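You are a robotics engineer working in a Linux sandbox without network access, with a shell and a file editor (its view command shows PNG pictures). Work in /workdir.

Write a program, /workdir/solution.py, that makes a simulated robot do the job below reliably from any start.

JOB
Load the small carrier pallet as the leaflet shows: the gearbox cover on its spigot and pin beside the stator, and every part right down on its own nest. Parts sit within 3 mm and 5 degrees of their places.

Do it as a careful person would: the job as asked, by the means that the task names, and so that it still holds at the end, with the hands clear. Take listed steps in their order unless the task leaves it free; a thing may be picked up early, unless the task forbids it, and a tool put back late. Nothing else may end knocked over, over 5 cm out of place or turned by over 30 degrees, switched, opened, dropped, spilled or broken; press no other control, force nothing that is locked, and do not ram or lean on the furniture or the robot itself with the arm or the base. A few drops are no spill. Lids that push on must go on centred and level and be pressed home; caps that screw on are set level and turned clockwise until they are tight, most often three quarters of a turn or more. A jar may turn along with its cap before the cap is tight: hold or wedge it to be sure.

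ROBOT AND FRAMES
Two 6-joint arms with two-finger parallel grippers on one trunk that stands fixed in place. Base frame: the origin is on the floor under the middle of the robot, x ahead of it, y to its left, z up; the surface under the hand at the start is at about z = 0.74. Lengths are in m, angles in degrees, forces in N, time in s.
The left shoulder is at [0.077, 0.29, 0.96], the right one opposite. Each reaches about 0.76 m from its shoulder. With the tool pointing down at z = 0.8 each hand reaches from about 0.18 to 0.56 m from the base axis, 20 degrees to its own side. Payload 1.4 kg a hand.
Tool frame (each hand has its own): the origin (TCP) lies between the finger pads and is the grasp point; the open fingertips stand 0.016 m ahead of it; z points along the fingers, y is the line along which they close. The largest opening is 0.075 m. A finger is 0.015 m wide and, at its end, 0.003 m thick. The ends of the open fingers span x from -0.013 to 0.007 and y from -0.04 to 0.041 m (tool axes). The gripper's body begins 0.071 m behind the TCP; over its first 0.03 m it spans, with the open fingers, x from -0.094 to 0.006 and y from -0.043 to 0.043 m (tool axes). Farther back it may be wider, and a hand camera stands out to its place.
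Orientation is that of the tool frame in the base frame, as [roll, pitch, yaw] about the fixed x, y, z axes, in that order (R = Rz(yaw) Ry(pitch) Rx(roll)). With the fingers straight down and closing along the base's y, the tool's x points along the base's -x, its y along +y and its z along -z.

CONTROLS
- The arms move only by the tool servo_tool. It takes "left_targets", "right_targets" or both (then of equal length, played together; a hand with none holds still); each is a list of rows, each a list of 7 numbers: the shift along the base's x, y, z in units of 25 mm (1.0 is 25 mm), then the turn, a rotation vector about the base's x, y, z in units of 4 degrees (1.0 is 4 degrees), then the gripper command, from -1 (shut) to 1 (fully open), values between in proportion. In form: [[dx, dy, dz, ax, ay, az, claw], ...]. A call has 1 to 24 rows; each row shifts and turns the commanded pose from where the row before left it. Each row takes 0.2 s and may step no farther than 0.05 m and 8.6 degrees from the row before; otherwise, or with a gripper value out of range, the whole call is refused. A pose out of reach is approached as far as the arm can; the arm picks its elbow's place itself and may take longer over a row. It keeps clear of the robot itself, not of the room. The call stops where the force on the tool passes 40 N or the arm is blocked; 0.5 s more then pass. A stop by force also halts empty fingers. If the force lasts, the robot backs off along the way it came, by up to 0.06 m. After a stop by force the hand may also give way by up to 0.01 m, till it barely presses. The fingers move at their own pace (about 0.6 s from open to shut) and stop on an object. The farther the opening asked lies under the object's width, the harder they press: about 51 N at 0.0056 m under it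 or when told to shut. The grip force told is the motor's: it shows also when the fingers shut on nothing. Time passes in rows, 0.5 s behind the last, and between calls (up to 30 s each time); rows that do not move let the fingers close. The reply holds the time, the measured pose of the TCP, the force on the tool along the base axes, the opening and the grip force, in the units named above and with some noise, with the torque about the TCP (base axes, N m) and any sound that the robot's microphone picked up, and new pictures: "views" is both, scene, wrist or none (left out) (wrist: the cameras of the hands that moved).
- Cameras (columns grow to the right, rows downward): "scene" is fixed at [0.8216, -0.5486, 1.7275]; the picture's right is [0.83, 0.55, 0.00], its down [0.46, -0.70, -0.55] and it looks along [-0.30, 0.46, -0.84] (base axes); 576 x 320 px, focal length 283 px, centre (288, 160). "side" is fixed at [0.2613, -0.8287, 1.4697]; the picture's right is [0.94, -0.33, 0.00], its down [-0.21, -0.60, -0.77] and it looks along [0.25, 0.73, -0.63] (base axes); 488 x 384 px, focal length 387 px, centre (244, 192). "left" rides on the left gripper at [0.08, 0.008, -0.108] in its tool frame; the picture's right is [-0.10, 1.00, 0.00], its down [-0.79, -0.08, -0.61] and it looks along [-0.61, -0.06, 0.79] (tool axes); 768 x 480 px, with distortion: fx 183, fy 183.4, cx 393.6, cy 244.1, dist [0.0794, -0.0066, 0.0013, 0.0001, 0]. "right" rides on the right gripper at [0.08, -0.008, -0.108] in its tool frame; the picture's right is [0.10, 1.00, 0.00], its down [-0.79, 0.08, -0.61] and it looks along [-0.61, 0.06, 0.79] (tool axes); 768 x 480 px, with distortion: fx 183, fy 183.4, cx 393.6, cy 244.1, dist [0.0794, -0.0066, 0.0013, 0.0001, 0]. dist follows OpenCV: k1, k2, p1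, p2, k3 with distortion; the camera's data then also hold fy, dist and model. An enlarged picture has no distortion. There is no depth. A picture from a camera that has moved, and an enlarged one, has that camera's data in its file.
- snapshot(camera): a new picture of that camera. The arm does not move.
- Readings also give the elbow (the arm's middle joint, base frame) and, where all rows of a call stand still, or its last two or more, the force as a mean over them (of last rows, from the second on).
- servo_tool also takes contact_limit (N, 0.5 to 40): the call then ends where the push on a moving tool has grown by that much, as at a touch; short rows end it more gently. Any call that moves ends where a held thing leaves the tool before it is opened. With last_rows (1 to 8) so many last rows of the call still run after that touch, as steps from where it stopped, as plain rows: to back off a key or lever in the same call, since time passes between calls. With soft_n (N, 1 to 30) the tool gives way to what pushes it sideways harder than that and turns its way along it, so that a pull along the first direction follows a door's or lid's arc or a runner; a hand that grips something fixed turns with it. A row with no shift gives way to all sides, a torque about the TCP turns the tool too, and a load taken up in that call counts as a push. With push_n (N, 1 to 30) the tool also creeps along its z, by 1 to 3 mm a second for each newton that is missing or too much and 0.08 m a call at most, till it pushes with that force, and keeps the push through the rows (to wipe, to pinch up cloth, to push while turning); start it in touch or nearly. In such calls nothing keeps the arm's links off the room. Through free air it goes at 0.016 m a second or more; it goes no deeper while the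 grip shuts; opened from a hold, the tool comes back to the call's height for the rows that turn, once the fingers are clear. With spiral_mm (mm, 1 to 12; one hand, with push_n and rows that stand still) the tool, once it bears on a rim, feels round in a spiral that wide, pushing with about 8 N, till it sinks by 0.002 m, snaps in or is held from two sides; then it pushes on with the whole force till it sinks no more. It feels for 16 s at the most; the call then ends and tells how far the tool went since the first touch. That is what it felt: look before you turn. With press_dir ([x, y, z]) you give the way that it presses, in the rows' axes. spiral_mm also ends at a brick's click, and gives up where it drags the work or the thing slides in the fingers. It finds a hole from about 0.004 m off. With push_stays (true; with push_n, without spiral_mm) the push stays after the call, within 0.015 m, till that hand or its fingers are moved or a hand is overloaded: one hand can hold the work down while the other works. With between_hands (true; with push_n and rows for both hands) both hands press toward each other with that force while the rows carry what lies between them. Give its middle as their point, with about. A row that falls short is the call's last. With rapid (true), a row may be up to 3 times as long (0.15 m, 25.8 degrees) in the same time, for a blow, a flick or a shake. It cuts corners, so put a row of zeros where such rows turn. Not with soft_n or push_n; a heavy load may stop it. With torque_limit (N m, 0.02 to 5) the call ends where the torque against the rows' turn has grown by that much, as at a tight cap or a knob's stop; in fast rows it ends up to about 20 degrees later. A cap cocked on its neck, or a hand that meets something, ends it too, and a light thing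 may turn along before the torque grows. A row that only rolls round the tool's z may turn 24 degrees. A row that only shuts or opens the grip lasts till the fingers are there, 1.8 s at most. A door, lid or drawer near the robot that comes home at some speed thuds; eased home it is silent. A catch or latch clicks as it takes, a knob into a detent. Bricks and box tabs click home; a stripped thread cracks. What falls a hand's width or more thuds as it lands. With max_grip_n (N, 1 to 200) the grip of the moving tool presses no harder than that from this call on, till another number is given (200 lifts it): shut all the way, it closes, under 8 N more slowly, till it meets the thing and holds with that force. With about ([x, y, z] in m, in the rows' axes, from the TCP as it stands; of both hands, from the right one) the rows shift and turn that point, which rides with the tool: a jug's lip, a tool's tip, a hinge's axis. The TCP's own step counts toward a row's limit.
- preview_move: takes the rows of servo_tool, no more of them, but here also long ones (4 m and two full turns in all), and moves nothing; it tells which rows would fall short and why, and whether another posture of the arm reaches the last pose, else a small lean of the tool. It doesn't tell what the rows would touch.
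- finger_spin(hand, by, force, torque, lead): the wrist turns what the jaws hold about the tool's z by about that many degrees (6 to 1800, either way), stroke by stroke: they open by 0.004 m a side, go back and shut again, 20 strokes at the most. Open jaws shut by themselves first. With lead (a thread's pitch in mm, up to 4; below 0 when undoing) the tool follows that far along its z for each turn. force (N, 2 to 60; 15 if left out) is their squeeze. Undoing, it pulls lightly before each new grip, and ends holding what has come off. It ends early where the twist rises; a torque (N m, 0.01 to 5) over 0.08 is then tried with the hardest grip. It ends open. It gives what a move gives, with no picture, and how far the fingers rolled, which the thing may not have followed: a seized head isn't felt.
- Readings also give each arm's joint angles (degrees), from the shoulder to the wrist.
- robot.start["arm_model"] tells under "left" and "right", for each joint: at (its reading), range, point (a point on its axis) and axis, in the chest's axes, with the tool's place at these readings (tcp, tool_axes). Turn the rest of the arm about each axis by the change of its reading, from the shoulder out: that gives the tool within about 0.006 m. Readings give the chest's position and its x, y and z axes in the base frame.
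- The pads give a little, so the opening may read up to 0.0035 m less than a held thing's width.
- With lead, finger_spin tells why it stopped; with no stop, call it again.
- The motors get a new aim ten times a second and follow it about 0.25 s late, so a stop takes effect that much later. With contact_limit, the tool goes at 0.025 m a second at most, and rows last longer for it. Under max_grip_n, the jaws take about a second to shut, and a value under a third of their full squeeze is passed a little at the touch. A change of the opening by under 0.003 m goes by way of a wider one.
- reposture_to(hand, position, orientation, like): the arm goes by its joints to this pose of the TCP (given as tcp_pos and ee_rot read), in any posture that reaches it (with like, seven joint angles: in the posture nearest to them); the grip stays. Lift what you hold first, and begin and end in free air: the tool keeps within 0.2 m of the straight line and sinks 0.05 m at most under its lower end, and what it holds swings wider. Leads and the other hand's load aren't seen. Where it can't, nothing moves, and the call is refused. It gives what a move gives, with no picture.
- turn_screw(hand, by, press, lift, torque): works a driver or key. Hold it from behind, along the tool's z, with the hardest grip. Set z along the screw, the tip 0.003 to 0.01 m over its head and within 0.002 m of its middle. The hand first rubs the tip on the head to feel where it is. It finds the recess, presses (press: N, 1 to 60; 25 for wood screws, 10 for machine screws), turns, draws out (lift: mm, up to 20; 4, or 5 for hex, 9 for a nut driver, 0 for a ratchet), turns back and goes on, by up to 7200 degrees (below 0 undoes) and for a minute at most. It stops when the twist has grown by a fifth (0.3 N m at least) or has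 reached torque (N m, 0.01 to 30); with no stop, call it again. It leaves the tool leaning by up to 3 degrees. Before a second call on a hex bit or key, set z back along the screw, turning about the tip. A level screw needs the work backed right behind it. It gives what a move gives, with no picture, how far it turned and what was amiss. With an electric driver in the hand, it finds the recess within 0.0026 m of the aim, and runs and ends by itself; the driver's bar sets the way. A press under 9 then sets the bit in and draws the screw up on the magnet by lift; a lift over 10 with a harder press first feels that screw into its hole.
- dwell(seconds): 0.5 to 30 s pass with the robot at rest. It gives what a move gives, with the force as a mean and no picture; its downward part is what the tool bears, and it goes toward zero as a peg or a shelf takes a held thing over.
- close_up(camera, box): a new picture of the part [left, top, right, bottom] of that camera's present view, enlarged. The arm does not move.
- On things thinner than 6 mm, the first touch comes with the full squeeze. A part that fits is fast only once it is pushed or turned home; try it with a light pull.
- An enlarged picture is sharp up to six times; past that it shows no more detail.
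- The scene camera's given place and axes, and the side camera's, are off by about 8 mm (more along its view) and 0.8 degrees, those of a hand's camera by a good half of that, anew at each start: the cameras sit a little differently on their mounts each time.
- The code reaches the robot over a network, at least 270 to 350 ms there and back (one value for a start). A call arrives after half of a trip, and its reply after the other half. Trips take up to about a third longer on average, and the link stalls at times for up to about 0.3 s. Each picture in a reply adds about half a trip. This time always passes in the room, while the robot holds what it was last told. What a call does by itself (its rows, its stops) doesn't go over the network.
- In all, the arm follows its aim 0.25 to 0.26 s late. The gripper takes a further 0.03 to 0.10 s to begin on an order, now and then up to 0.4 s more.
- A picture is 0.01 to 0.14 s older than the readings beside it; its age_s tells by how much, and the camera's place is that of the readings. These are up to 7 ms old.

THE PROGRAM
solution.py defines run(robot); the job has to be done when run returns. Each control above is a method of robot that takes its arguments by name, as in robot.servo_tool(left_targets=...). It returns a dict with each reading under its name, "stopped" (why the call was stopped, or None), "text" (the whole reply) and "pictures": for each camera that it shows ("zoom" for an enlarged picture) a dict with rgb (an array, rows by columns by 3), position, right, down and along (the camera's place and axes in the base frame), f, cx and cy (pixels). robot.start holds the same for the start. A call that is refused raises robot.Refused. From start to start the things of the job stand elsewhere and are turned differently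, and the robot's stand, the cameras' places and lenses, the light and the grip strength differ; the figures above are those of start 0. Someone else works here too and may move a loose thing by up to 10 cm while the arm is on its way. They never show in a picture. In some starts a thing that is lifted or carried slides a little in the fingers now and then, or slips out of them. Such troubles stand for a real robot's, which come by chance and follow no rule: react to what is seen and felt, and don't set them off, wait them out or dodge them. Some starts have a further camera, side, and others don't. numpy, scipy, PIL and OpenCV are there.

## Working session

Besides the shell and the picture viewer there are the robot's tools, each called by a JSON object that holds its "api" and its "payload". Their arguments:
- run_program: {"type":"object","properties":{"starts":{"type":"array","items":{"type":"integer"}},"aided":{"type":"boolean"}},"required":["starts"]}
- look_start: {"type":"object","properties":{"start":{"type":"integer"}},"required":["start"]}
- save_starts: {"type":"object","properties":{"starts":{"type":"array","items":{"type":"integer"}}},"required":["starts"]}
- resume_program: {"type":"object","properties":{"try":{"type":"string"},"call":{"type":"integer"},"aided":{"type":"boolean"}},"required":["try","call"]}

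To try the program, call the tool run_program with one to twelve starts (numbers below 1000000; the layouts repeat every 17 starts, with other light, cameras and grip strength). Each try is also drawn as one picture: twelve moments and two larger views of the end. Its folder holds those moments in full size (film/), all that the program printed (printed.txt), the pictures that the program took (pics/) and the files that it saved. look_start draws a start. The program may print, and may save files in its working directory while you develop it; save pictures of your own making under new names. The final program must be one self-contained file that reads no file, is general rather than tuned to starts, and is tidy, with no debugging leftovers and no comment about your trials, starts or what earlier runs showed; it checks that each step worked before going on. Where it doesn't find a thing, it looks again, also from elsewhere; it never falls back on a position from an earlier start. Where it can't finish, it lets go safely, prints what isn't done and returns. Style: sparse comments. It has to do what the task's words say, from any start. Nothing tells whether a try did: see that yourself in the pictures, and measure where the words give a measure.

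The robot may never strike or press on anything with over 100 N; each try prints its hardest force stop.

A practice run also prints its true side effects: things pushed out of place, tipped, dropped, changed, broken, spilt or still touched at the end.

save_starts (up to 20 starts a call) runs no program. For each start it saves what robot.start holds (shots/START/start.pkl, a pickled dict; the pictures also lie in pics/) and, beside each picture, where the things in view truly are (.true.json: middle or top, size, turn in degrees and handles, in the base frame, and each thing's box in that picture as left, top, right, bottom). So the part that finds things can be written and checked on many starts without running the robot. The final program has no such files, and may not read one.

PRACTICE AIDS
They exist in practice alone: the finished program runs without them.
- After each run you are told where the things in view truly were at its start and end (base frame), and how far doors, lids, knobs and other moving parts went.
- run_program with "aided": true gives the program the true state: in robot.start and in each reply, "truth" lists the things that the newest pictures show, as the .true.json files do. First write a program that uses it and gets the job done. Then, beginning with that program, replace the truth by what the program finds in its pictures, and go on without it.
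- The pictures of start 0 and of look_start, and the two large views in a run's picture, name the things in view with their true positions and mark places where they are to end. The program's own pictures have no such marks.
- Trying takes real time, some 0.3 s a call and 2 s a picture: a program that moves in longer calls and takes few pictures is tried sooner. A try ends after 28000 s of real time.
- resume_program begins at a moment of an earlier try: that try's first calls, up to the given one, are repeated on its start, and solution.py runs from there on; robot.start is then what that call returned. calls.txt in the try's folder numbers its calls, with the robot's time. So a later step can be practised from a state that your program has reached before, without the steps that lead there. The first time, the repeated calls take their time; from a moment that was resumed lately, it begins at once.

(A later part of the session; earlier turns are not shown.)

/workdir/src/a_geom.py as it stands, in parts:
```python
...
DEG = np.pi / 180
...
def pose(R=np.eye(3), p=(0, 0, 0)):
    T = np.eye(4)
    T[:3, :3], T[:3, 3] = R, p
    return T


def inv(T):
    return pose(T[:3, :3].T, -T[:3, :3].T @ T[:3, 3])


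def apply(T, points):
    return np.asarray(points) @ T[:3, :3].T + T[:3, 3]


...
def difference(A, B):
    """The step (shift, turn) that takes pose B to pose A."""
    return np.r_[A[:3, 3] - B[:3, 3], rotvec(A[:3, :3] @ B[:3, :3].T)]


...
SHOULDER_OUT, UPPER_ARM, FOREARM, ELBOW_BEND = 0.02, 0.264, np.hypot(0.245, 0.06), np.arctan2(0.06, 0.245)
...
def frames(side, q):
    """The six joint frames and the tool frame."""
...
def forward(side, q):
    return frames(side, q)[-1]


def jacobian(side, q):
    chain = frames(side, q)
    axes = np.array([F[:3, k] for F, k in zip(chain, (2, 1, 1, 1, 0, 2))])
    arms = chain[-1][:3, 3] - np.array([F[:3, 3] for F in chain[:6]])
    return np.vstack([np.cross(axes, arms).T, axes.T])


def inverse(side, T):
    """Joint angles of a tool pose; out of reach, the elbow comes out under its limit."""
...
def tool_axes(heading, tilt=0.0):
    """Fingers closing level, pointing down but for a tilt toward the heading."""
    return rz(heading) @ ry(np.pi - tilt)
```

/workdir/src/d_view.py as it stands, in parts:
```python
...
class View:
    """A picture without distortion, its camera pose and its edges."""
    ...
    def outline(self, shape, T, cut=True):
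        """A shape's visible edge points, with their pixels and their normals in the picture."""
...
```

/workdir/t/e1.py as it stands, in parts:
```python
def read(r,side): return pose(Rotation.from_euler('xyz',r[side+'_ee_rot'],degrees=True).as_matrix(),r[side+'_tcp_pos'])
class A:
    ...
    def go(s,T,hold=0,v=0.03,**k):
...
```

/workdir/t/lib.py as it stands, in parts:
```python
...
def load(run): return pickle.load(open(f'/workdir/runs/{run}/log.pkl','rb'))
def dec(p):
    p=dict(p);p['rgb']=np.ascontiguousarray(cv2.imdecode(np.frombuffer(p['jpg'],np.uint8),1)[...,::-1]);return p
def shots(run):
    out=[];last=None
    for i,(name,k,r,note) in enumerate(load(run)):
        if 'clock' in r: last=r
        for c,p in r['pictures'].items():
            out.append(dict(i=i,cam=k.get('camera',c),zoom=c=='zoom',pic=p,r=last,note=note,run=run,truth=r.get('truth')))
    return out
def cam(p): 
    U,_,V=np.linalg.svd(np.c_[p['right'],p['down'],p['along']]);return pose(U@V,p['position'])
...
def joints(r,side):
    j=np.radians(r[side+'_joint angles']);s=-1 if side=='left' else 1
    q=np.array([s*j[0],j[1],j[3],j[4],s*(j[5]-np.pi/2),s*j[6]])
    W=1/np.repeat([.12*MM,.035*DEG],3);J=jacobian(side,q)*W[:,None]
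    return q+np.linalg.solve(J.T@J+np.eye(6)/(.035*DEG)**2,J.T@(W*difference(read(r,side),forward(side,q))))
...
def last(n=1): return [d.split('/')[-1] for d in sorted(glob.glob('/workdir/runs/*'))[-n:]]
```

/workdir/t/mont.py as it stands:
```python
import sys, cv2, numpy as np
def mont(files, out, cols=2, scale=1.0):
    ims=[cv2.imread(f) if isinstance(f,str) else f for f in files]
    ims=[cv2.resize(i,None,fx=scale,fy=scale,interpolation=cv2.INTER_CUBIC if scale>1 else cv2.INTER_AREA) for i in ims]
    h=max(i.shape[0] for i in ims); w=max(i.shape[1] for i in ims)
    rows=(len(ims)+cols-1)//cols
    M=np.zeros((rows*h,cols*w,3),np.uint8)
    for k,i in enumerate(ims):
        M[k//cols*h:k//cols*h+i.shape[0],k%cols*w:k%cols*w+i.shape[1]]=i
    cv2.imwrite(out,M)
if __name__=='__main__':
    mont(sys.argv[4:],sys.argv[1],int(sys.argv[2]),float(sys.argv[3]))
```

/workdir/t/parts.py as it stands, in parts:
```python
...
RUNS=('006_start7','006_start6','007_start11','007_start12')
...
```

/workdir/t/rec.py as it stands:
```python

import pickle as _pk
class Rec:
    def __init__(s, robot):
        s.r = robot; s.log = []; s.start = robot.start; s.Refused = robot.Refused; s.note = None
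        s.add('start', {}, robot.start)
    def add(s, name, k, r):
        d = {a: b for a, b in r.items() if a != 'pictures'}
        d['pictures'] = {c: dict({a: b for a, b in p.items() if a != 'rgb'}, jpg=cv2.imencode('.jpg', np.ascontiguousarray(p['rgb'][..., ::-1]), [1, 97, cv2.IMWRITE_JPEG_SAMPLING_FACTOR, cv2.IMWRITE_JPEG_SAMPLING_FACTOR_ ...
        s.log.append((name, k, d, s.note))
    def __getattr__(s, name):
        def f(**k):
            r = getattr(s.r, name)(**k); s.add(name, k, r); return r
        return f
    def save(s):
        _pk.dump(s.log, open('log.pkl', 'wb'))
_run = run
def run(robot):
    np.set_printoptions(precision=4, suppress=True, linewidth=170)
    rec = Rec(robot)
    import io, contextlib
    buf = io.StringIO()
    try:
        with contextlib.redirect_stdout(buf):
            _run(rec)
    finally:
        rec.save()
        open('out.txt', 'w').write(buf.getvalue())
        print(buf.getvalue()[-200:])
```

View /workdir/t/a.png

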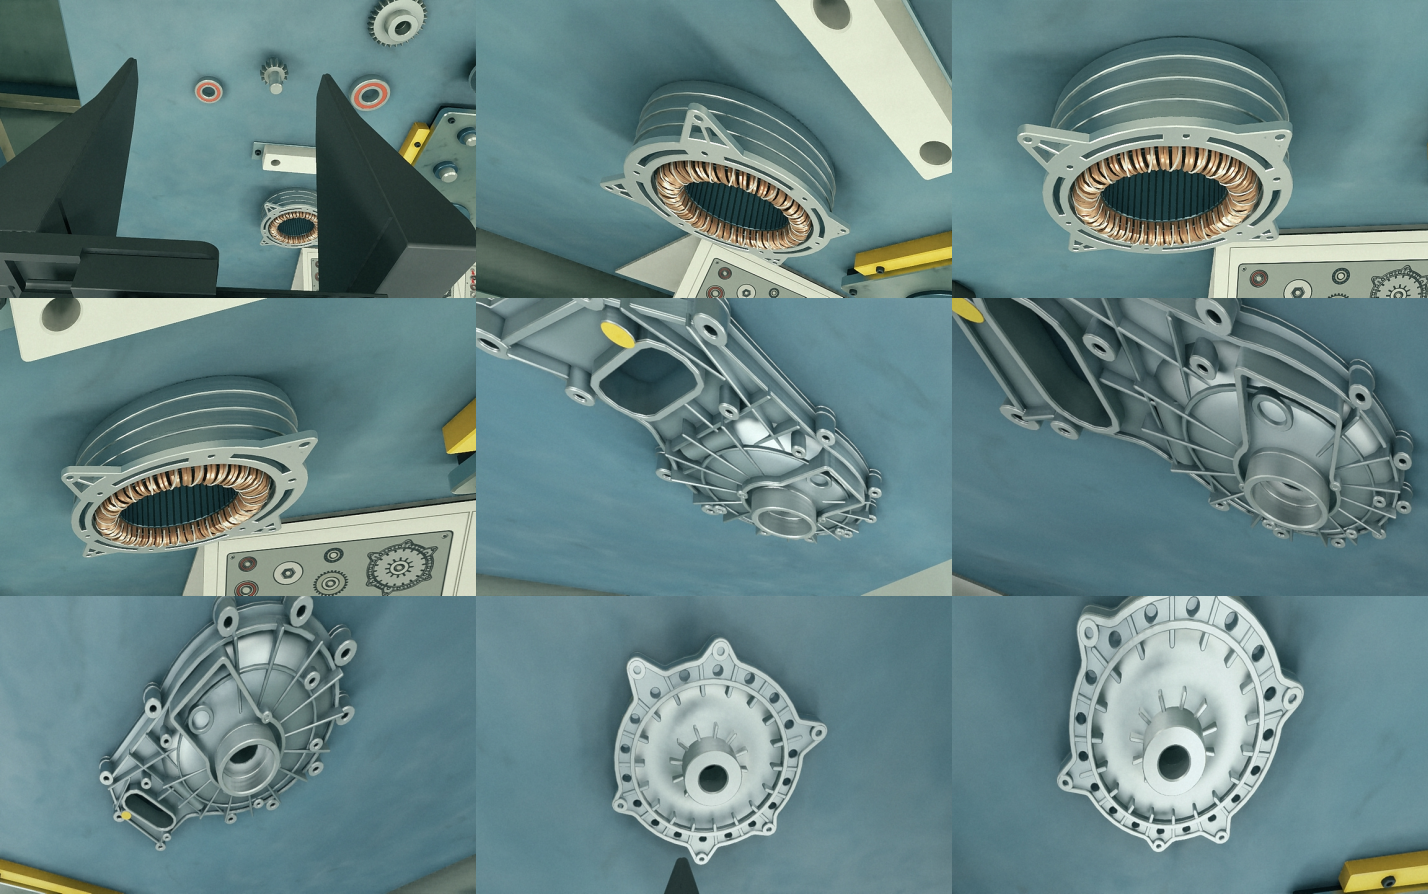

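```bash
cd /workdir && cat t/cal2.py t/fing.py t/an3.py; python3 - <<'E'
import pickle
o=pickle.load(open('/workdir/t/parts.pkl','rb'))
for k,v in o.items(): print(k,{a:round(float(b),1) for a,b in v[0].items() if not (a[0]=='l' and a[-1] in 'xy')})
L=pickle.load(open('/workdir/runs/008_start0/log.pkl','rb'))
print(L[5][2]['text']);print([k for k in L[5][2]]);print([k for k in L[0][2]]); print(L[0][2].get('truth',[None])[:3])
E
```

```text
exec(open('/workdir/t/lib.py').read())
from scipy.optimize import least_squares
np.set_printoptions(precision=2)
D=pickle.load(open('/workdir/t/cal.pkl','rb'));U=np.repeat([MM,DEG],3)
def gravity(side,q):
    F=frames(side,q);ax=[f[:3,k] for f,k in zip(F,(2,1,1,1,0,2))]
    ms=[(1,1.3,[0,0,.13]),(2,1.0,[-.05,0,.12]),(3,.45,[0,0,.05]),(4,.37,[0,0,.03]),(5,.7,[0,0,.08])]
    tau=np.zeros(6)
    for k,m,c in ms:
        for j in range(k+1): tau[j]+=np.cross(apply(F[k],c)-F[j][:3,3],[0,0,-9.81*m])@ax[j]
    return tau
for run in('005_start0','005_start5','005_start11'):
  for side in('right','left'):
    d=[x for x in D if x[:2]==(run,side)];mount=inv(d[0][2])@d[0][3]
    Q=[inverse(side,x[3]@inv(mount)) for x in d];G=[gravity(side,q) for q in Q]
    raw=np.array([difference(x[4]@inv(mount),x[3]@inv(mount))/U for x in d])
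    print(run,side,len(d),'raw mean',raw.mean(0),'sd',raw.std(0),'mount',mount[:3,3]*1000)
    for nm,n in(('off',12),('flex',16),('base',22),('scale',28)):
        def res(x):
            x=np.r_[x,np.zeros(30)];o=[]
            for e,q,g in zip(d,Q,G):
                qq=q+x[:6]*DEG;qq[1:5]+=x[12:16]*g[1:5]*DEG;qq+=x[22:28]*.01*(q-[0,.5,1.4,1,0,0])
                T=pose(p=shoulder(side))@nudged(np.eye(4),x[16:22]*U)@pose(p=-shoulder(side))@forward(side,qq)@nudged(mount,x[6:12]*U)
                o.append(difference(e[4],T)/U*[1,1,1,4,4,4])
            return np.r_[np.ravel(o),x[:n]*.1]
        x=least_squares(res,np.zeros(n)).x;r=res(x)[:-n].reshape(-1,6)/[1,1,1,4,4,4]
        print('  ',nm,r.std(0),x if nm in('flex',) else x[n-6:] if n>16 else '')
exec(open('/workdir/t/lib.py').read())
from scipy.optimize import least_squares
U=np.repeat([MM,DEG],3)
S=[s for s in shots('007_start12') if s['zoom'] and s['cam']=='right'][:3]
v=View(dec(S[0]['pic']));mount=inv(read(S[0]['r'],'right'))@v.T
obs=dict(tip=[(-1,75,329,169),(1,75,823,208),(-1,0,573,188),(1,0,586,189)],
 kink=[(-1,75,242,271),(1,75,911,322),(-1,0,530,298),(1,0,630,306)],base=[(-1,0,339,555),(1,0,832,595)],
 ik=[(-1,75,343,230),(1,75,796,265)],far=[(-1,75,282,658),(1,75,803,700)],crease=[(-1,75,78,645),(1,75,1075,719),(-1,0,543,668),(1,0,628,672)])
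def res(x):
    v.T=nudged(mount,x[:6]*U);o=[]
    for P,(k,L) in zip(x[6:].reshape(-1,3),obs.items()):
        for sg,w,a,b in L: o+=list(v.project(np.array([P[0],sg*(w/2+P[1]),P[2]])*MM)-(np.array([a,b])/1.5-.5))
    P=x[6:].reshape(-1,3)
    return np.r_[o,x[:3]/4,x[3:6]/.1,P[0,0]-6.5,P[0,2]-15.5,P[0,1]-1.6,P[2,0]-6.5,P[3,1],P[4,1]-1.5]
x=least_squares(res,np.r_[np.zeros(6),np.tile([0,3,0],6)]).x;print(x[:6]);print(x[6:].reshape(-1,3),abs(res(x)).max())
P0=x[6:].reshape(-1,3)
G=[]
for r in('006_start1','006_start7','006_start6','007_start11','007_start12'):
    for side in('left','right'):
        S=[s for s in shots(r) if s['zoom'] and s['cam']==side][:3]
        V=[View(dec(s['pic'])) for s in S]
        G.append([inv(read(S[0]['r'],side))@V[0].T,V,[s['r'][side+'_width']*1000 for s in S]])
P=np.array([P0[2],P0[1],P0[0]+[0,1.3,-1.5],P0[0]+[0,.5,0],P0[0]*[1,0,1]+[0,0,-.5],P0[3],P0[4]]);P=np.array([[6.5,21,-50],[6.5,6.6,-11],[6.5,2.4,14],[6.5,1.5,15.7],[6,0,16],[-7,0,15],[-44,1,-32]]);Pi=P.copy();SG=np.array([[1,5,.01],[1,3,1],[.3,1,.1],[.1,.2,.1],[.3,.1,.3],[2,.2,1],[5,1,.01]])*.3
NS=[14,10,1,2,5,16]
def pts(P,w):
    A=np.vstack([a+np.outer((np.arange(n)+.5)/n,b-a) for a,b,n in zip(P,P[1:],NS)])+[0,w/2,0];t=np.vstack([np.tile(unit(b-a),(n,1)) for a,b,n in zip(P,P[1:],NS)])
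    if w<20: A,t=A[:27],t[:27]
    return np.vstack([A,A*[1,-1,1]])*MM,np.vstack([t,t*[1,-1,1]])
X=np.zeros((len(G),6))
for i,(m,V,W) in enumerate(G):
    sh=Shape();sh.points,sh.tangents=pts(P,W[0]);V[0].T=m
    f=V[0].search(sh,np.eye(4),carried(spread(4,.5),-m[:3,3]));X[i]=difference(inv(f.T)@m,m)/U;print('%.2f'%f.match,end=' ')
for it in range(6):
    M=[]
    for x,(m,V,W) in zip(X,G):
        for v,w in zip(V,W):
            v.T=nudged(m,x*U);A,t=pts(P,w);uv=v.project(A);n=unit(v.project(A+t*1e-4)-uv)[:,::-1]*[1,-1];o,wt=v.peaks(uv,n,6 if it<3 else 3)
            M.append((uv+n*o[:,:1],n,wt[:,0]))
    def res(z):
        P=z[:21].reshape(-1,3);X=z[21:].reshape(-1,6);o=[];k=0
        for x,(m,V,W) in zip(X,G):
            T=nudged(m,x*U)
            for v,w in zip(V,W):
                v.T=T;uv,n,wt=M[k];k+=1;o.append(((v.project(pts(P,w)[0])-uv)*n).sum(1)*wt)
        return np.r_[np.hstack(o),(X/[6,6,6,.8,.8,.8]).ravel(),((P-Pi)/SG).ravel(),(P[3,0]-6.5)*3,(P[3,2]-15.7)*3]
    r=least_squares(res,np.r_[P.ravel(),X.ravel()],loss='soft_l1',f_scale=.5,max_nfev=15);P=r.x[:21].reshape(-1,3);X=r.x[21:].reshape(-1,6);print(np.median(abs(r.fun)))
print(P.round(2).tolist());print(X,X.mean(0),X.std(0))

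ims=[]
for i in(0,5):
  for j in(0,2):
    m,V,W=G[i];V[j].T=nudged(m,X[i]*U);sh=Shape();sh.points,sh.tangents=pts(P,W[j]);ims.append(draw(V[j],[(sh,np.eye(4))]))
mont(ims,'/workdir/t/a.png',2,0.8)
exec(open('/workdir/t/lib.py').read())
S=[s for r in('006_start7',) for s in shots(r) if isinstance(s['note'],str) and s['note']=='leaf']
im=dec(S[0]['pic'])['rgb'][...,::-1]
src=np.float32([[147.5,162.5],[417.5,264],[384.5,427],[134.5,375]])
xy=np.float32([[-133.4,-178.2],[-133.4,178.2],[133.4,178.2],[133.4,-178.2]])
dst=np.float32(np.c_[600-xy[:,1]*3,450-xy[:,0]*3])
o=cv2.warpPerspective(im,cv2.getPerspectiveTransform(src,dst),(1200,900),flags=cv2.INTER_LANCZOS4)
for x,y in[(68.7,105),(-75,118),(-51,8),(-49,-148),(-113,-148),(68.7,-105),(44,7),(-115,8),(-83,-70),(125.35,125.66),(26.1,147.8)]: cv2.drawMarker(o,(int(600-y*3),int(450-x*3)),(0,0,255),0,9)
cv2.imwrite('/workdir/t/a.png',o)
wide sealed bearing {'R': 23.5, 'z0': 0.8, 'h': 14.0, 'c': 0.0, 's1': 19.6, 's0': 14.2, 'zs': 14.7, 'b': 10.3, 'zb': 14.0}
narrow sealed bearing {'R': 17.5, 'z0': 0.7, 'h': 11.0, 'c': -0.0, 's1': 14.6, 's0': 10.7, 'zs': 11.8, 'b': 7.7, 'zb': 11.1}
small drive gear {'root': 24.5, 'z1': 13.0, 'R': 14.3, 'h': 26.0, 'b': 7.6}
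pinion shaft {'r0': 5.9, 'z0': 1.0, 'z1': 34.0, 'root': 11.2, 'r': 6.8, 'h': 60.0, 'c': -0.0}
finished rotor {'r0': 8.7, 'zb': 2.5, 'z0': 23.1, 'R': 27.0, 'z1': 56.3, 'za': 27.7, 'zc': 56.3, 'zn': 64.5, 'r': 6.0, 'h': 84.0, 'c': -0.0}
small wound stator {'h': 41.0, 'R': 56.0, 'Rb': 54.5, 'Ri': 44.0, 'z0': 2.8, 'z1': 10.6, 'z2': 19.6, 'z3': 28.6, 'lr': 3.3, 'lh': 3.0, 'ph': -3.5, 'hr': 1.2, 'hR': 50.3, 's0': 48.1, 's1': 51.2, 'a0': 14.5, 'a1': 14.5, 'a2': 14.1, 'a3': 14.8}
small end shield {'R': 51.5, 'Rb': 51.2, 'z': 15.7, 'z0': 1.9, 'r': 15.1, 'zh': 13.7, 'h': 32.0, 'b': 7.4, 'R1': 42.8, 'R2': 42.8, 'z1': 15.5, 'lr': 3.7, 'lh': 3.6, 'zl': 16.1, 'a0': 11.1, 'a1': 10.7, 'a2': 10.8, 'a3': 10.0, 'a4': 10.6, 'a5': 11.1}
small gearbox cover {'r': 19.9, 'zh': 29.2, 'h': 45.0, 'b': 16.4, 'lr': 5.4, 'z0': 0.5, 'z': 18.0, 'lh': 1.8, 'yr': 4.2, 'yz': 24.6, 'yx': -25.1, 'yy': -97.7, 's0': 10.1, 's1': 10.1, 'sz': 21.6, 'ut': 0.0, 'u0': 19.7, 'u1': -18.8, 'ux': -55.5, 'uz': 29.3, 's0x': 5.7, 's0y': -81.0, 's1x': -27.4, 's1y': -83.0}
clock: 8.6
left_tcp_pos: [0.3093, 0.1198, 1.0051]
left_ee_rot: [-178.5, 0.0, 179.0]
left_force: [0.2, -0.8, 0.1]
left_moment: [-0.02, 0.0, -0.01]
left_width: 0.0749
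left_grip_force: 0.0
left_joint angles: [31.0, 15.6, 0.0, 81.1, 82.5, 88.7, 30.1]
left_elbow: [0.138, 0.253, 1.214]
right_tcp_pos: [0.5123, -0.1182, 0.8841]
right_ee_rot: [179.2, 19.3, -159.4]
right_force: [-12.0, -5.0, -1.1]
right_moment: [0.08, 0.08, 0.11]
right_width: 0.0749
right_grip_force: 0.1
right_joint angles: [21.7, 42.6, 0.0, 67.7, 50.3, 89.5, 1.0]
right_elbow: [0.245, -0.2269, 1.1539]
right joints allow a turn about the tool's z of: [120.0, -120.0]
chest position: [-0.0001, 0.0001, 0.9601]
chest axes: [[1.0, 0.0, 0.0], [0.0, 1.0, 0.0], [0.0, 0.0, 1.0]]
['stopped', 'text', 'clock', 'left_tcp_pos', 'left_ee_rot', 'left_force', 'left_moment', 'left_width', 'left_grip_force', 'left_joint angles', 'left_elbow', 'right_tcp_pos', 'right_ee_rot', 'right_force', 'right_moment', 'right_width', 'right_grip_force', 'right_joint angles', 'right_elbow', "right joints allow a turn about the tool's z of", 'chest position', 'chest axes', 'truth', 'pictures']
['stopped', 'text', 'clock', 'left_tcp_pos', 'left_ee_rot', 'left_force', 'left_moment', 'left_width', 'left_grip_force', 'left_joint angles', 'left_elbow', 'right_tcp_pos', 'right_ee_rot', 'right_force', 'right_moment', 'right_width', 'right_grip_force', 'right_joint angles', 'right_elbow', 'chest position', 'chest axes', 'truth', 'arm_model', 'pictures']
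[{'name': 'small gearbox cover', 'centre': [0.705, 0.401, 0.763], 'size': [0.187, 0.138, 0.045], 'yaw': -121.0, 'tilt': 0, 'foot_top_z': [0.74, 0.785]}, {'name': 'small wound stator', 'centre': [0.763, -0.279, 0.762], 'size': [0.124, 0.111, 0.044], 'yaw': -50.0, 'tilt': 0, 'foot_top_z': [0.74, 0.783]}, {'name': 'small end shield', 'centre': [0.516, 0.432, 0.756], 'size': [0.105, 0.118, 0.032], 'yaw': 89.0, 'tilt': 0, 'foot_top_z': [0.74, 0.772]}]
```

```bash
cd /workdir && cat > t/e1c.py <<'E'
def run(robot):
    a=A(robot,'right');rng=np.random.default_rng(0)
    band=np.array([.4,1.7,1.2,1.1,1.2,.8])*DEG
    def play(Q):
        P=[a.cmd]+[forward('right',q) for q in Q];D=[difference(b,c) for c,b in zip(P,P[1:])]
        a.r=robot.servo_tool(right_targets=[list(np.r_[d[:3]/0.025,d[3:]/(4*DEG),1]) for d in D],rapid=True);a.cmd=P[-1]
    a.go(pose(tool_axes(10*DEG,30*DEG),[0.58,-0.22,0.92]),hold=2)
    q0=inverse('right',a.cmd)
    for hold in(1,2):
        for i in range(130):
            q=inverse('right',read(a.r,'right'));sg=np.where(rng.normal(size=6)*2*DEG>q-q0,1,-1)
            amp=band*sg*rng.uniform(.6,2.6 if hold==1 else 2.0,6);robot.note=(hold,q,amp)
            play([q+amp]*hold+[q])
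    for b in (30,20,15,10,6,3,1):
        q=q0.copy();q[1]=70*DEG;q[2]=ELBOW_BEND+b*DEG;q[0]=-0.2;q[3]=40*DEG
        a.go(forward('right',q),hold=2);print(b,(inverse('right',read(a.r,'right'))-q)/DEG,a.r['right_joint angles'],a.r['text'][:60] if not a.r['text'].startswith('clock') else '')
E
cat src/a_geom.py t/e1.py t/e1c.py t/rec.py > solution.py
```

```text
(no output)
```

{"api": "run_program", "payload": {"starts": [1,7], "aided": true}}

```text
start 1: the program ran to its end; ended at 377 s after 268 calls; force stops 0; side effects: none; picture: runs/009_start1/film.png
truly, at the start (base frame, m): small gearbox cover middle [0.618, 0.379, 0.763], turned 104.0 degrees; small wound stator middle [0.743, -0.457, 0.762], turned -121.0 degrees; small end shield middle [0.322, 0.156, 0.756], turned 155.0 degrees; small drive gear middle [0.302, -0.239, 0.753], turned -60.0 degrees; pinion shaft middle [0.451, -0.306, 0.77], turned -169.0 degrees; finished rotor middle [0.299, -0.386, 0.782], turned 121.0 degrees; wide sealed bearing middle [0.384, -0.419, 0.747], turned 50.0 degrees; narrow sealed bearing middle [0.458, -0.424, 0.745], turned -124.0 degrees; small carrier pallet middle [0.57, -0.05, 0.766], turned -90.0 degrees
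truly, at the end (base frame, m): small gearbox cover middle [0.618, 0.379, 0.763], turned 104.0 degrees; small wound stator middle [0.743, -0.457, 0.762], turned -121.0 degrees; small end shield middle [0.322, 0.156, 0.756], turned 155.0 degrees; small drive gear middle [0.302, -0.239, 0.753], turned -60.0 degrees; pinion shaft middle [0.451, -0.306, 0.77], turned -169.0 degrees; finished rotor middle [0.299, -0.386, 0.782], turned 121.0 degrees; wide sealed bearing middle [0.384, -0.419, 0.747], turned 50.0 degrees; narrow sealed bearing middle [0.458, -0.424, 0.745], turned -124.0 degrees; tape measure middle [0.885, -0.58, 0.773], turned -70.0 degrees; small carrier pallet middle [0.57, -0.05, 0.766], turned -90.0 degrees; pallet leaflet middle [0.852, -0.071, 0.873], turned -86.0 degrees
 -2.1] 
3 [ 0.0337  1.8128 -1.5374  2.2477 -0.111  -0.8549] [-11.4, 72.0, 0.0, 14.8, 42.5, 89.2, -2.1] 
1 [ 0.0611  1.3207  0.7391  1.1616 -0.1139 -0.8424] [-11.4, 71.0, 0.0, 16.2, 40.8, 89.2, -2.1]

start 7: the program ran to its end; ended at 373 s after 268 calls; force stops 0; side effects: none; picture: runs/009_start7/film.png
truly, at the start (base frame, m): small gearbox cover middle [0.617, 0.323, 0.763], turned -84.0 degrees; small wound stator middle [0.634, -0.513, 0.762], turned 13.0 degrees; small end shield middle [0.398, 0.247, 0.756], turned 145.0 degrees; small drive gear middle [0.458, -0.358, 0.753], turned 77.0 degrees; pinion shaft middle [0.426, -0.273, 0.77], turned -85.0 degrees; finished rotor middle [0.411, -0.515, 0.782], turned 125.0 degrees; wide sealed bearing middle [0.373, -0.186, 0.747], turned -178.0 degrees; narrow sealed bearing middle [0.377, -0.36, 0.745], turned -45.0 degrees; small carrier pallet middle [0.57, -0.05, 0.766], turned -90.0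 degrees
truly, at the end (base frame, m): small gearbox cover middle [0.617, 0.323, 0.763], turned -84.0 degrees; small wound stator middle [0.634, -0.513, 0.762], turned 13.0 degrees; small end shield middle [0.398, 0.247, 0.756], turned 145.0 degrees; small drive gear middle [0.458, -0.358, 0.753], turned 77.0 degrees; pinion shaft middle [0.426, -0.273, 0.77], turned -85.0 degrees; finished rotor middle [0.411, -0.515, 0.782], turned 125.0 degrees; wide sealed bearing middle [0.373, -0.186, 0.747], turned -178.0 degrees; narrow sealed bearing middle [0.377, -0.36, 0.745], turned -45.0 degrees; tape measure middle [0.885, -0.58, 0.773], turned -70.0 degrees; pallet leaflet middle [0.854, -0.076, 0.873], turned -85.0 degrees; small carrier pallet middle [0.57, -0.05, 0.766], turned -90.0 degrees
 -1.5] 
3 [-0.0176  4.2032  0.3157  2.9316 -0.5032 -0.2604] [-11.5, 74.4, 0.0, 16.6, 43.1, 88.7, -1.5] 
1 [ 0.0041  1.9629 -1.0545  0.981  -0.4829 -0.2796] [-11.5, 72.2, 0.0, 13.3, 41.2, 88.8, -1.5]
```

```bash
cd /workdir && cat runs/009_start*/out.txt; cat >> t/lib.py <<'E'
def scatter(sets,xr,yr,w=260,h=230,step=1):
    im=np.full((h,w,3),255,np.uint8);X=lambda x:int((x-xr[0])/(xr[1]-xr[0])*w);Y=lambda y:int(h-(y-yr[0])/(yr[1]-yr[0])*h)
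    for g in np.arange(np.ceil(xr[0]/step)*step,xr[1],step): cv2.line(im,(X(g),0),(X(g),h),(220,220,220) if abs(g)>1e-9 else (90,90,90))
    for g in np.arange(np.ceil(yr[0]/step)*step,yr[1],step): cv2.line(im,(0,Y(g)),(w,Y(g)),(220,220,220) if abs(g)>1e-9 else (90,90,90))
    for (x,y),c in zip(sets,[(200,0,0),(0,0,220),(0,150,0),(0,0,0)]):
        for a,b in zip(x,y): cv2.circle(im,(X(a),Y(b)),1,c,-1)
    return cv2.rectangle(im,(0,0),(w-1,h-1),0)
E
cat > t/an4.py <<'E'
exec(open('/workdir/t/lib.py').read())
ims=[]
for run in last(2):
    L=[(n[0],n[2]/DEG,(joints(r,'right')-n[1])/DEG) for _,_,r,n in load(run) if n and n[0] in(1,2)]
    for j in range(6): ims.append(scatter([([a[j] for h,a,d in L if h==H],[d[j] for h,a,d in L if h==H]) for H in(1,2)],np.array([-1,1])*[1.1,4.5,3.2,3,3.2,2.2][j],np.array([-1,1])*(.6 if j==0 else 1.6),step=.5,w=240))
mont(ims,'/workdir/t/a.png',6)
E
python3 t/an4.py
```

```text
30 [ 0.0738 -1.6888  1.6614  0.3733 -0.0438 -1.1382] [-11.4, 68.2, 0.0, 45.6, 40.3, 89.2, -2.3] 
20 [ 0.0543 -1.8331  1.4751 -0.2034 -0.075  -0.8982] [-11.4, 68.1, 0.0, 35.4, 39.6, 89.3, -2.0] 
15 [ 0.069  -0.7955 -1.8128 -0.0597 -0.1188 -0.8947] [-11.4, 69.2, 0.0, 26.9, 39.9, 89.2, -2.1] 
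10 [ 0.0544 -0.139  -1.719   0.388  -0.2112 -0.9017] [-11.4, 69.7, 0.0, 22.3, 40.3, 89.2, -2.1] 
6 [-0.0034 -0.0997 -1.568   0.4918 -0.1647 -0.8474] [-11.5, 70.3, 0.0, 17.3, 41.0, 89.1, -2.1] 
3 [ 0.0337  1.8128 -1.5374  2.2477 -0.111  -0.8549] [-11.4, 72.0, 0.0, 14.8, 42.5, 89.2, -2.1] 
1 [ 0.0611  1.3207  0.7391  1.1616 -0.1139 -0.8424] [-11.4, 71.0, 0.0, 16.2, 40.8, 89.2, -2.1] 
30 [-0.1147 -1.8061  1.6394  0.5313 -0.6453 -0.3185] [-11.6, 68.2, 0.0, 45.3, 40.6, 88.7, -1.5] 
20 [ 0.008  -1.3463  0.0595 -0.457  -0.5539 -0.2714] [-11.5, 68.9, 0.0, 33.5, 39.7, 88.7, -1.5] 
15 [ 0.061  -1.4437  1.9583 -0.7607 -0.5384 -0.3092] [-11.4, 68.5, 0.0, 30.7, 39.3, 88.8, -1.5] 
10 [-0.0085  0.4775 -1.2309  1.0037 -0.5017 -0.2489] [-11.5, 70.1, 0.0, 23.3, 40.6, 88.7, -1.5] 
6 [-0.0067  0.0714  0.9924  0.7857 -0.534  -0.2505] [-11.5, 69.7, 0.0, 21.6, 40.3, 88.7, -1.5] 
3 [-0.0176  4.2032  0.3157  2.9316 -0.5032 -0.2604] [-11.5, 74.4, 0.0, 16.6, 43.1, 88.7, -1.5] 
1 [ 0.0041  1.9629 -1.0545  0.981  -0.4829 -0.2796] [-11.5, 72.2, 0.0, 13.3, 41.2, 88.8, -1.5] 
```

View /workdir/t/a.png

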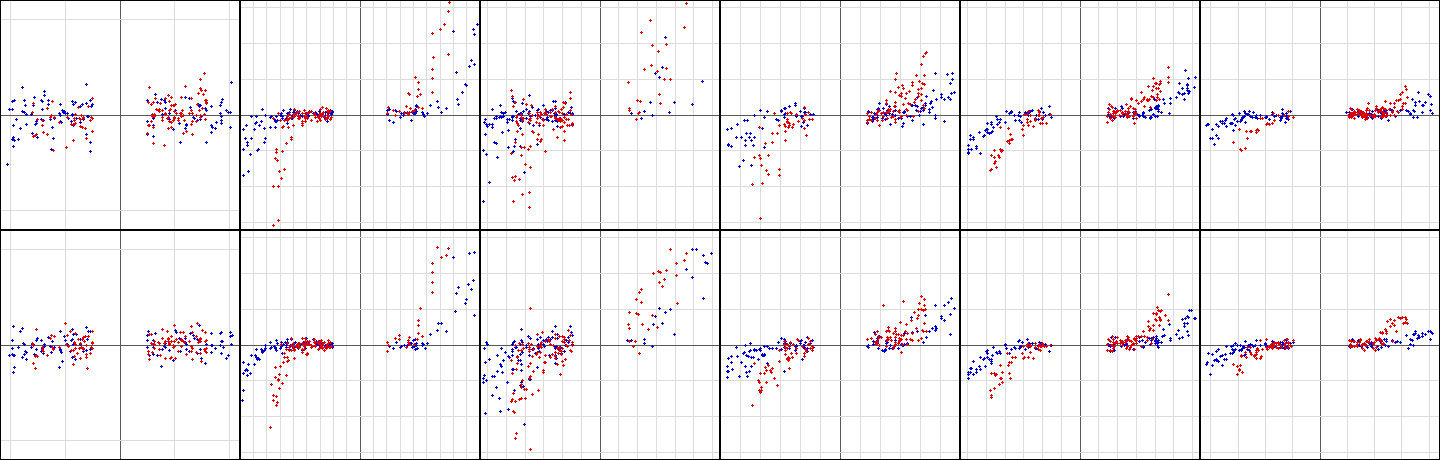

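```bash
cd /workdir && cat > t/an5.py <<'E'
exec(open('/workdir/t/lib.py').read())
np.set_printoptions(precision=2)
def gravity(side,q):
    F=frames(side,q);ax=[f[:3,k] for f,k in zip(F,(2,1,1,1,0,2))]
    ms=[(1,1.3,[0,0,.13]),(2,1.0,[-.05,0,.12]),(3,.45,[0,0,.05]),(4,.37,[0,0,.03]),(5,.7,[0,0,.08])]
    tau=np.zeros(6)
    for k,m,c in ms:
        for j in range(k+1): tau[j]+=np.cross(apply(F[k],c)-F[j][:3,3],[0,0,-9.81*m])@ax[j]
    return tau
ims=[]
for run in('006_start6','006_start7','007_start11','007_start12'):
  L=load(run)
  for side in('right','left'):
    E=[];T=[];M=[];G=[];pq=None
    for _,k,r,n in L:
        if side+'_targets' in k and isinstance(n,tuple) and len(k[side+'_targets'])<24:
            q=joints(r,side);e=inverse(side,n[1])-q
            if pq is not None and abs(e).max()<6*DEG: E.append(e);T.append(jacobian(side,q).T@np.r_[r[side+'_force'],r[side+'_moment']]);M.append(q-pq);G.append(gravity(side,q))
            pq=q
    E,T,M,G=map(np.array,(E,T,M,G))
    print(run,side,len(E),'kp',np.array([-np.polyfit(E[:,j],T[:,j],1)[0] for j in range(6)]),end=' ')
    o=[]
    for j in range(6):
        m=abs(M[:,j])>3*DEG;A=np.c_[np.sign(M[m,j]),np.ones(m.sum())];c=np.linalg.lstsq(A,E[m,j]/DEG,rcond=None)[0];o.append([*c,(E[m,j]/DEG-A@c).std()])
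    print('band %s bias %s sd %s'%tuple(np.array(o).T))
    if side=='right' and run[:3]=='007':
        for j in range(6): ims.append(scatter([(M[:,j]/DEG/10,E[:,j]/DEG)],(-5,5),(-3,3),w=230,h=180))
mont(ims,'/workdir/t/a.png',6)
E
python3 t/an5.py
```

```text
006_start6 right 30 kp [ 56.1  -31.83 104.67 -35.4    3.38   7.04] band [0.33 1.26 0.94 0.93 1.12 1.08] bias [-0.02  0.41 -0.76  0.74 -0.    0.15] sd [0.16 0.81 0.73 0.99 0.13 0.22]
006_start6 left 19 kp [ 21.1  -20.45  70.88 -43.23   1.21  13.15] band [0.16 0.93 0.9  1.3  1.2  0.85] bias [ 0.06  0.9  -1.44  0.83  0.18  0.37] sd [0.16 0.89 0.91 0.76 0.22 0.27]
006_start7 right 30 kp [ 57.46 -28.88 113.37 -57.48  -1.9    8.85] band [0.32 1.15 0.73 0.46 1.07 1.03] bias [-0.26  0.74 -0.54  0.02 -0.3  -0.31] sd [0.23 0.96 0.79 0.86 0.47 0.32]
006_start7 left 19 kp [ 64.1  -25.66 115.44 -70.25  -4.55  15.68] band [0.35 1.33 0.9  0.99 0.96 0.96] bias [ 0.1   0.58 -0.78  0.61  0.13  0.11] sd [0.22 1.25 0.78 0.78 0.2  0.24]
007_start11 right 30 kp [ 38.1  -27.63 119.01  -4.89   2.08   7.15] band [0.32 1.4  1.21 1.52 1.19 0.84] bias [ 0.03  0.05 -0.28  0.02  0.06  0.05] sd [0.16 0.33 0.28 0.25 0.14 0.19]
007_start11 left 18 kp [ 47.52 -34.27 129.87 -53.2    2.68   9.97] band [0.22 1.46 1.08 1.29 1.05 0.68] bias [-0.08  0.14 -0.43  0.16 -0.05  0.12] sd [0.17 0.24 0.27 0.23 0.16 0.44]
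007_start12 right 29 kp [ 16.05 -34.46 121.42 -75.23   1.45   8.55] band [0.11 1.58 1.14 1.51 0.96 0.82] bias [-0.03 -0.1  -0.09 -0.11  0.11 -0.01] sd [0.2  0.39 0.49 0.29 0.42 0.38]
007_start12 left 18 kp [145.65 -31.88  88.05 -19.34   6.51   6.02] band [0.03 1.28 0.81 1.28 0.71 0.74] bias [ 0.03 -0.08 -0.25  0.23  0.27  0.28] sd [0.15 1.14 1.14 0.78 0.51 0.6 ]
```

```bash
cd /workdir && cat > t/an6.py <<'E'
exec(open('/workdir/t/lib.py').read())
L=load('007_start11');st=L[0][2]
m={s:inv(read(st,s))@cam(st['pictures'][s]) for s in('left','right')}
print(m)
for s in shots('007_start11')[4:40:3]:
    if s['cam'] in m:
        p=s['pic'];print(L[s['i']][1]['box'],dec(p)['rgb'].shape,p['f'],p['cx'],p['cy'],difference(inv(read(s['r'],s['cam']))@cam(p),m[s['cam']])*[1e3,1e3,1e3,57,57,57],p['right'],p.get('age_s'))
print({k:v for k,v in st['pictures']['left'].items() if k!='jpg'})
import json
for f in sorted(glob.glob('shots/*/pics/*.true.json')):
    T={t['name']:t for t in json.load(open(f))['things']}
    if 'pallet leaflet' in T and 'small carrier pallet' in T: print(f,T['pallet leaflet'],T['small carrier pallet']['centre'])
for r in sorted(glob.glob('runs/*/log.pkl')):
    T={t['name']:t for x in pickle.load(open(r,'rb')) for t in x[2].get('truth') or []}
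    if 'pallet leaflet' in T: print(r,np.array(T['pallet leaflet']['centre'])-T['small carrier pallet']['centre'],T['pallet leaflet']['yaw'],T['pallet leaflet']['size'],T.get('tape measure'))
E
python3 t/an6.py
```

```text
{'left': array([[-0.098, -0.787, -0.609,  0.08 ],
       [ 0.995, -0.077, -0.061,  0.008],
       [ 0.001, -0.612,  0.791, -0.109],
       [ 0.   ,  0.   ,  0.   ,  1.   ]]), 'right': array([[ 0.097, -0.787, -0.609,  0.08 ],
       [ 0.995,  0.076,  0.06 , -0.008],
       [-0.001, -0.612,  0.791, -0.107],
       [ 0.   ,  0.   ,  0.   ,  1.   ]])}
[270, 185, 520, 340] (480, 768, 3) 577.1 379.9 184.7 [ 0.002 -0.001 -0.1    0.014  0.019  0.025] [-0.086  0.996 -0.006] 0.04
[270, 185, 520, 340] (480, 768, 3) 577.1 379.9 184.7 [-0.08  -0.245 -0.144 -0.006  0.07  -0.082] [0.112 0.994 0.006] 0.047
[192, 61, 365, 207] (480, 768, 3) 639.9 758.1 601.0 [ 0.564 -0.091 -0.4    0.101 -0.062 -0.027] [-0.879  0.475 -0.034] 0.05
[373, 106, 500, 208] (480, 768, 3) 900.0 179.6 652.8 [ 0.8   -0.145 -0.09   0.044 -0.047  0.014] [ 0.146  0.987 -0.06 ] 0.02
[278, 65, 377, 172] (480, 768, 3) 885.2 691.2 815.7 [ 0.317 -0.23  -0.307 -0.019 -0.05  -0.053] [-0.998 -0.028 -0.057] 0.043
[426, 32, 493, 176] (480, 768, 3) 676.0 150.5 723.7 [ 0.87  -0.059 -0.424  0.036 -0.026 -0.013] [ 0.461  0.886 -0.053] 0.023
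[403, 0, 539, 194] (480, 768, 3) 505.0 180.8 612.0 [ 0.046 -0.618  0.018 -0.041 -0.169 -0.159] [-0.925  0.378 -0.033] 0.029
[293, 24, 384, 157] (480, 768, 3) 739.6 598.1 819.3 [ 0.039 -0.631  0.172  0.046 -0.038 -0.075] [-0.557  0.83  -0.035] 0.026
[380, 24, 457, 132] (480, 768, 3) 931.0 261.6 1031.0 [ 1.061 -0.129  0.33  -0.045 -0.024 -0.082] [-0.276  0.96  -0.051] 0.034
[214, 86, 385, 250] (480, 768, 3) 561.3 655.7 461.7 [ 0.563  0.001 -0.391  0.005  0.022 -0.044] [-0.827  0.56  -0.052] 0.026
{'position': array([0.222, 0.153, 1.123]), 'right': array([0.112, 0.994, 0.006]), 'down': array([ 0.774, -0.091,  0.627]), 'along': array([ 0.623, -0.065, -0.779]), 'f': 183.0, 'cx': 393.6, 'cy': 244.1, 'fy': 183.4, 'dist': array([ 0.079, -0.007,  0.001,  0.   ,  0.   ]), 'model': 'radial', 'age_s': 0.038}
shots/1007/pics/000_left.true.json {'name': 'pallet leaflet', 'centre': [0.565, 0.631, 0.873], 'size': [0.42, 0.193, 0.265], 'yaw': -42.0, 'tilt': 0, 'foot_top_z': [0.74, 1.005], 'box': [436, 180, 832, 488]} [0.368, 0.438, 0.766]
shots/1007/pics/000_right.true.json {'name': 'pallet leaflet', 'centre': [0.565, 0.631, 0.873], 'size': [0.42, 0.193, 0.265], 'yaw': -42.0, 'tilt': 0, 'foot_top_z': [0.74, 1.005], 'box': [526, 221, 832, 480]} [0.368, 0.438, 0.766]
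shots/1007/pics/000_scene.true.json {'name': 'pallet leaflet', 'centre': [0.565, 0.631, 0.873], 'size': [0.42, 0.193, 0.265], 'yaw': -42.0, 'tilt': 0, 'foot_top_z': [0.74, 1.005], 'box': [308, 64, 401, 176]} [0.368, 0.438, 0.766]
shots/1007/pics/000_side.true.json {'name': 'pallet leaflet', 'centre': [0.565, 0.631, 0.873], 'size': [0.42, 0.193, 0.265], 'yaw': -42.0, 'tilt': 0, 'foot_top_z': [0.74, 1.005], 'box': [252, 55, 388, 194]} [0.368, 0.438, 0.766]
shots/21/pics/000_left.true.json {'name': 'pallet leaflet', 'centre': [0.565, 0.631, 0.873], 'size': [0.42, 0.193, 0.265], 'yaw': -42.0, 'tilt': 0, 'foot_top_z': [0.74, 1.005], 'box': [451, 157, 832, 493]} [0.368, 0.438, 0.766]
shots/21/pics/000_right.true.json {'name': 'pallet leaflet', 'centre': [0.565, 0.631, 0.873], 'size': [0.42, 0.193, 0.265], 'yaw': -42.0, 'tilt': 0, 'foot_top_z': [0.74, 1.005], 'box': [523, 222, 831, 476]} [0.368, 0.438, 0.766]
shots/21/pics/000_scene.true.json {'name': 'pallet leaflet', 'centre': [0.565, 0.631, 0.873], 'size': [0.42, 0.193, 0.265], 'yaw': -42.0, 'tilt': 0, 'foot_top_z': [0.74, 1.005], 'box': [393, 96, 504, 277]} [0.368, 0.438, 0.766]
shots/21/pics/000_side.true.json {'name': 'pallet leaflet', 'centre': [0.565, 0.631, 0.873], 'size': [0.42, 0.193, 0.265], 'yaw': -42.0, 'tilt': 0, 'foot_top_z': [0.74, 1.005], 'box': [267, 103, 375, 228]} [0.368, 0.438, 0.766]
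shots/38/pics/000_left.true.json {'name': 'pallet leaflet', 'centre': [0.565, 0.631, 0.873], 'size': [0.42, 0.193, 0.265], 'yaw': -42.0, 'tilt': 0, 'foot_top_z': [0.74, 1.005], 'box': [419, 169, 832, 486]} [0.368, 0.438, 0.766]
shots/38/pics/000_right.true.json {'name': 'pallet leaflet', 'centre': [0.565, 0.631, 0.873], 'size': [0.42, 0.193, 0.265], 'yaw': -42.0, 'tilt': 0, 'foot_top_z': [0.74, 1.005], 'box': [535, 221, 832, 481]} [0.368, 0.438, 0.766]
shots/38/pics/000_scene.true.json {'name': 'pallet leaflet', 'centre': [0.565, 0.631, 0.873], 'size': [0.42, 0.193, 0.265], 'yaw': -42.0, 'tilt': 0, 'foot_top_z': [0.74, 1.005], 'box': [312, 57, 432, 193]} [0.368, 0.438, 0.766]
shots/38/pics/000_side.true.json {'name': 'pallet leaflet', 'centre': [0.565, 0.631, 0.873], 'size': [0.42, 0.193, 0.265], 'yaw': -42.0, 'tilt': 0, 'foot_top_z': [0.74, 1.005], 'box': [272, 119, 355, 222]} [0.368, 0.438, 0.766]
shots/4/pics/000_left.true.json {'name': 'pallet leaflet', 'centre': [0.565, 0.631, 0.873], 'size': [0.42, 0.193, 0.265], 'yaw': -42.0, 'tilt': 0, 'foot_top_z': [0.74, 1.005], 'box': [422, 181, 832, 486]} [0.368, 0.438, 0.766]
shots/4/pics/000_right.true.json {'name': 'pallet leaflet', 'centre': [0.565, 0.631, 0.873], 'size': [0.42, 0.193, 0.265], 'yaw': -42.0, 'tilt': 0, 'foot_top_z': [0.74, 1.005], 'box': [692, 274, 828, 411]} [0.368, 0.438, 0.766]
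shots/4/pics/000_scene.true.json {'name': 'pallet leaflet', 'centre': [0.565, 0.631, 0.873], 'size': [0.42, 0.193, 0.265], 'yaw': -42.0, 'tilt': 0, 'foot_top_z': [0.74, 1.005], 'box': [304, 68, 415, 190]} [0.368, 0.438, 0.766]
shots/4/pics/000_side.true.json {'name': 'pallet leaflet', 'centre': [0.565, 0.631, 0.873], 'size': [0.42, 0.193, 0.265], 'yaw': -42.0, 'tilt': 0, 'foot_top_z': [0.74, 1.005], 'box': [265, 125, 346, 220]} [0.368, 0.438, 0.766]
runs/005_start0/log.pkl [ 0.276 -0.002  0.107] -86.0 [0.42, 0.193, 0.265] None
runs/005_start11/log.pkl [ 0.28  -0.077  0.107] -86.0 [0.42, 0.193, 0.265] None
runs/005_start5/log.pkl [ 0.28  -0.012  0.107] -87.0 [0.42, 0.193, 0.265] None
runs/006_start1/log.pkl [ 0.283 -0.021  0.107] -85.0 [0.42, 0.193, 0.265] {'name': 'tape measure', 'centre': [0.885, -0.58, 0.773], 'size': [0.072, 0.032, 0.067], 'yaw': -70.0, 'tilt': 1, 'foot_top_z': [0.74, 0.807]}
runs/006_start11/log.pkl [ 0.28  -0.077  0.107] -86.0 [0.42, 0.193, 0.265] {'name': 'tape measure', 'centre': [0.885, -0.53, 0.773], 'size': [0.072, 0.032, 0.067], 'yaw': -70.0, 'tilt': 1, 'foot_top_z': [0.74, 0.807]}
runs/006_start6/log.pkl [ 0.276 -0.042  0.107] -93.0 [0.42, 0.193, 0.265] {'name': 'tape measure', 'centre': [0.885, -0.58, 0.773], 'size': [0.072, 0.032, 0.067], 'yaw': -70.0, 'tilt': 1, 'foot_top_z': [0.74, 0.807]}
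runs/006_start7/log.pkl [ 0.284 -0.026  0.107] -85.0 [0.42, 0.193, 0.265] {'name': 'tape measure', 'centre': [0.885, -0.58, 0.773], 'size': [0.072, 0.032, 0.067], 'yaw': -70.0, 'tilt': 1, 'foot_top_z': [0.74, 0.807]}
runs/007_start11/log.pkl [ 0.28  -0.077  0.107] -86.0 [0.42, 0.193, 0.265] {'name': 'tape measure', 'centre': [0.885, -0.53, 0.773], 'size': [0.072, 0.032, 0.067], 'yaw': -70.0, 'tilt': 1, 'foot_top_z': [0.74, 0.807]}
runs/007_start12/log.pkl [ 0.287 -0.013  0.107] -86.0 [0.42, 0.193, 0.265] {'name': 'tape measure', 'centre': [0.885, -0.48, 0.773], 'size': [0.072, 0.032, 0.067], 'yaw': -70.0, 'tilt': 1, 'foot_top_z': [0.74, 0.807]}
runs/008_start0/log.pkl [ 0.276 -0.002  0.107] -86.0 [0.42, 0.193, 0.265] None
runs/008_start5/log.pkl [ 0.28  -0.012  0.107] -87.0 [0.42, 0.193, 0.265] None
runs/009_start1/log.pkl [ 0.282 -0.021  0.107] -86.0 [0.42, 0.193, 0.265] {'name': 'tape measure', 'centre': [0.885, -0.58, 0.773], 'size': [0.072, 0.032, 0.067], 'yaw': -70.0, 'tilt': 1, 'foot_top_z': [0.74, 0.807]}
runs/009_start7/log.pkl [ 0.284 -0.026  0.107] -85.0 [0.42, 0.193, 0.265] {'name': 'tape measure', 'centre': [0.885, -0.58, 0.773], 'size': [0.072, 0.032, 0.067], 'yaw': -70.0, 'tilt': 1, 'foot_top_z': [0.74, 0.807]}
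```

```bash
cd /workdir && cat > t/v2.py <<'E'
exec(open('/workdir/t/lib.py').read())
exec(open('/workdir/t/parts.py').read().split("if __name__")[0])
o=pickle.load(open('t/parts.pkl','rb'));SS={r:{s['i']:s for s in shots(r)} for r in RUNS};ims=[]
for name in list(M)[:5]:
    par,ids,Ts=o[name];sh=M[name][0](par)
    for i in(-1,-3):
        v=View(dec(SS[ids[i][0]][ids[i][1]]['pic']));uv=v.outline(sh,Ts[i])[1];c=(uv.min(0)+uv.max(0))/2;h=np.ptp(uv,axis=0).max()*.62;k=140/h
        A=np.array([[k,0,140-k*c[0]],[0,k,140-k*c[1]]]);im=cv2.warpAffine(v.rgb[...,::-1].astype('u1'),A,(280,280),flags=cv2.INTER_CUBIC)
        ims.append(im[::-1,::-1])
mont(ims[0::2]+ims[1::2],'t/a.png',5)
E
python3 t/v2.py
```

```text
(no output)
```

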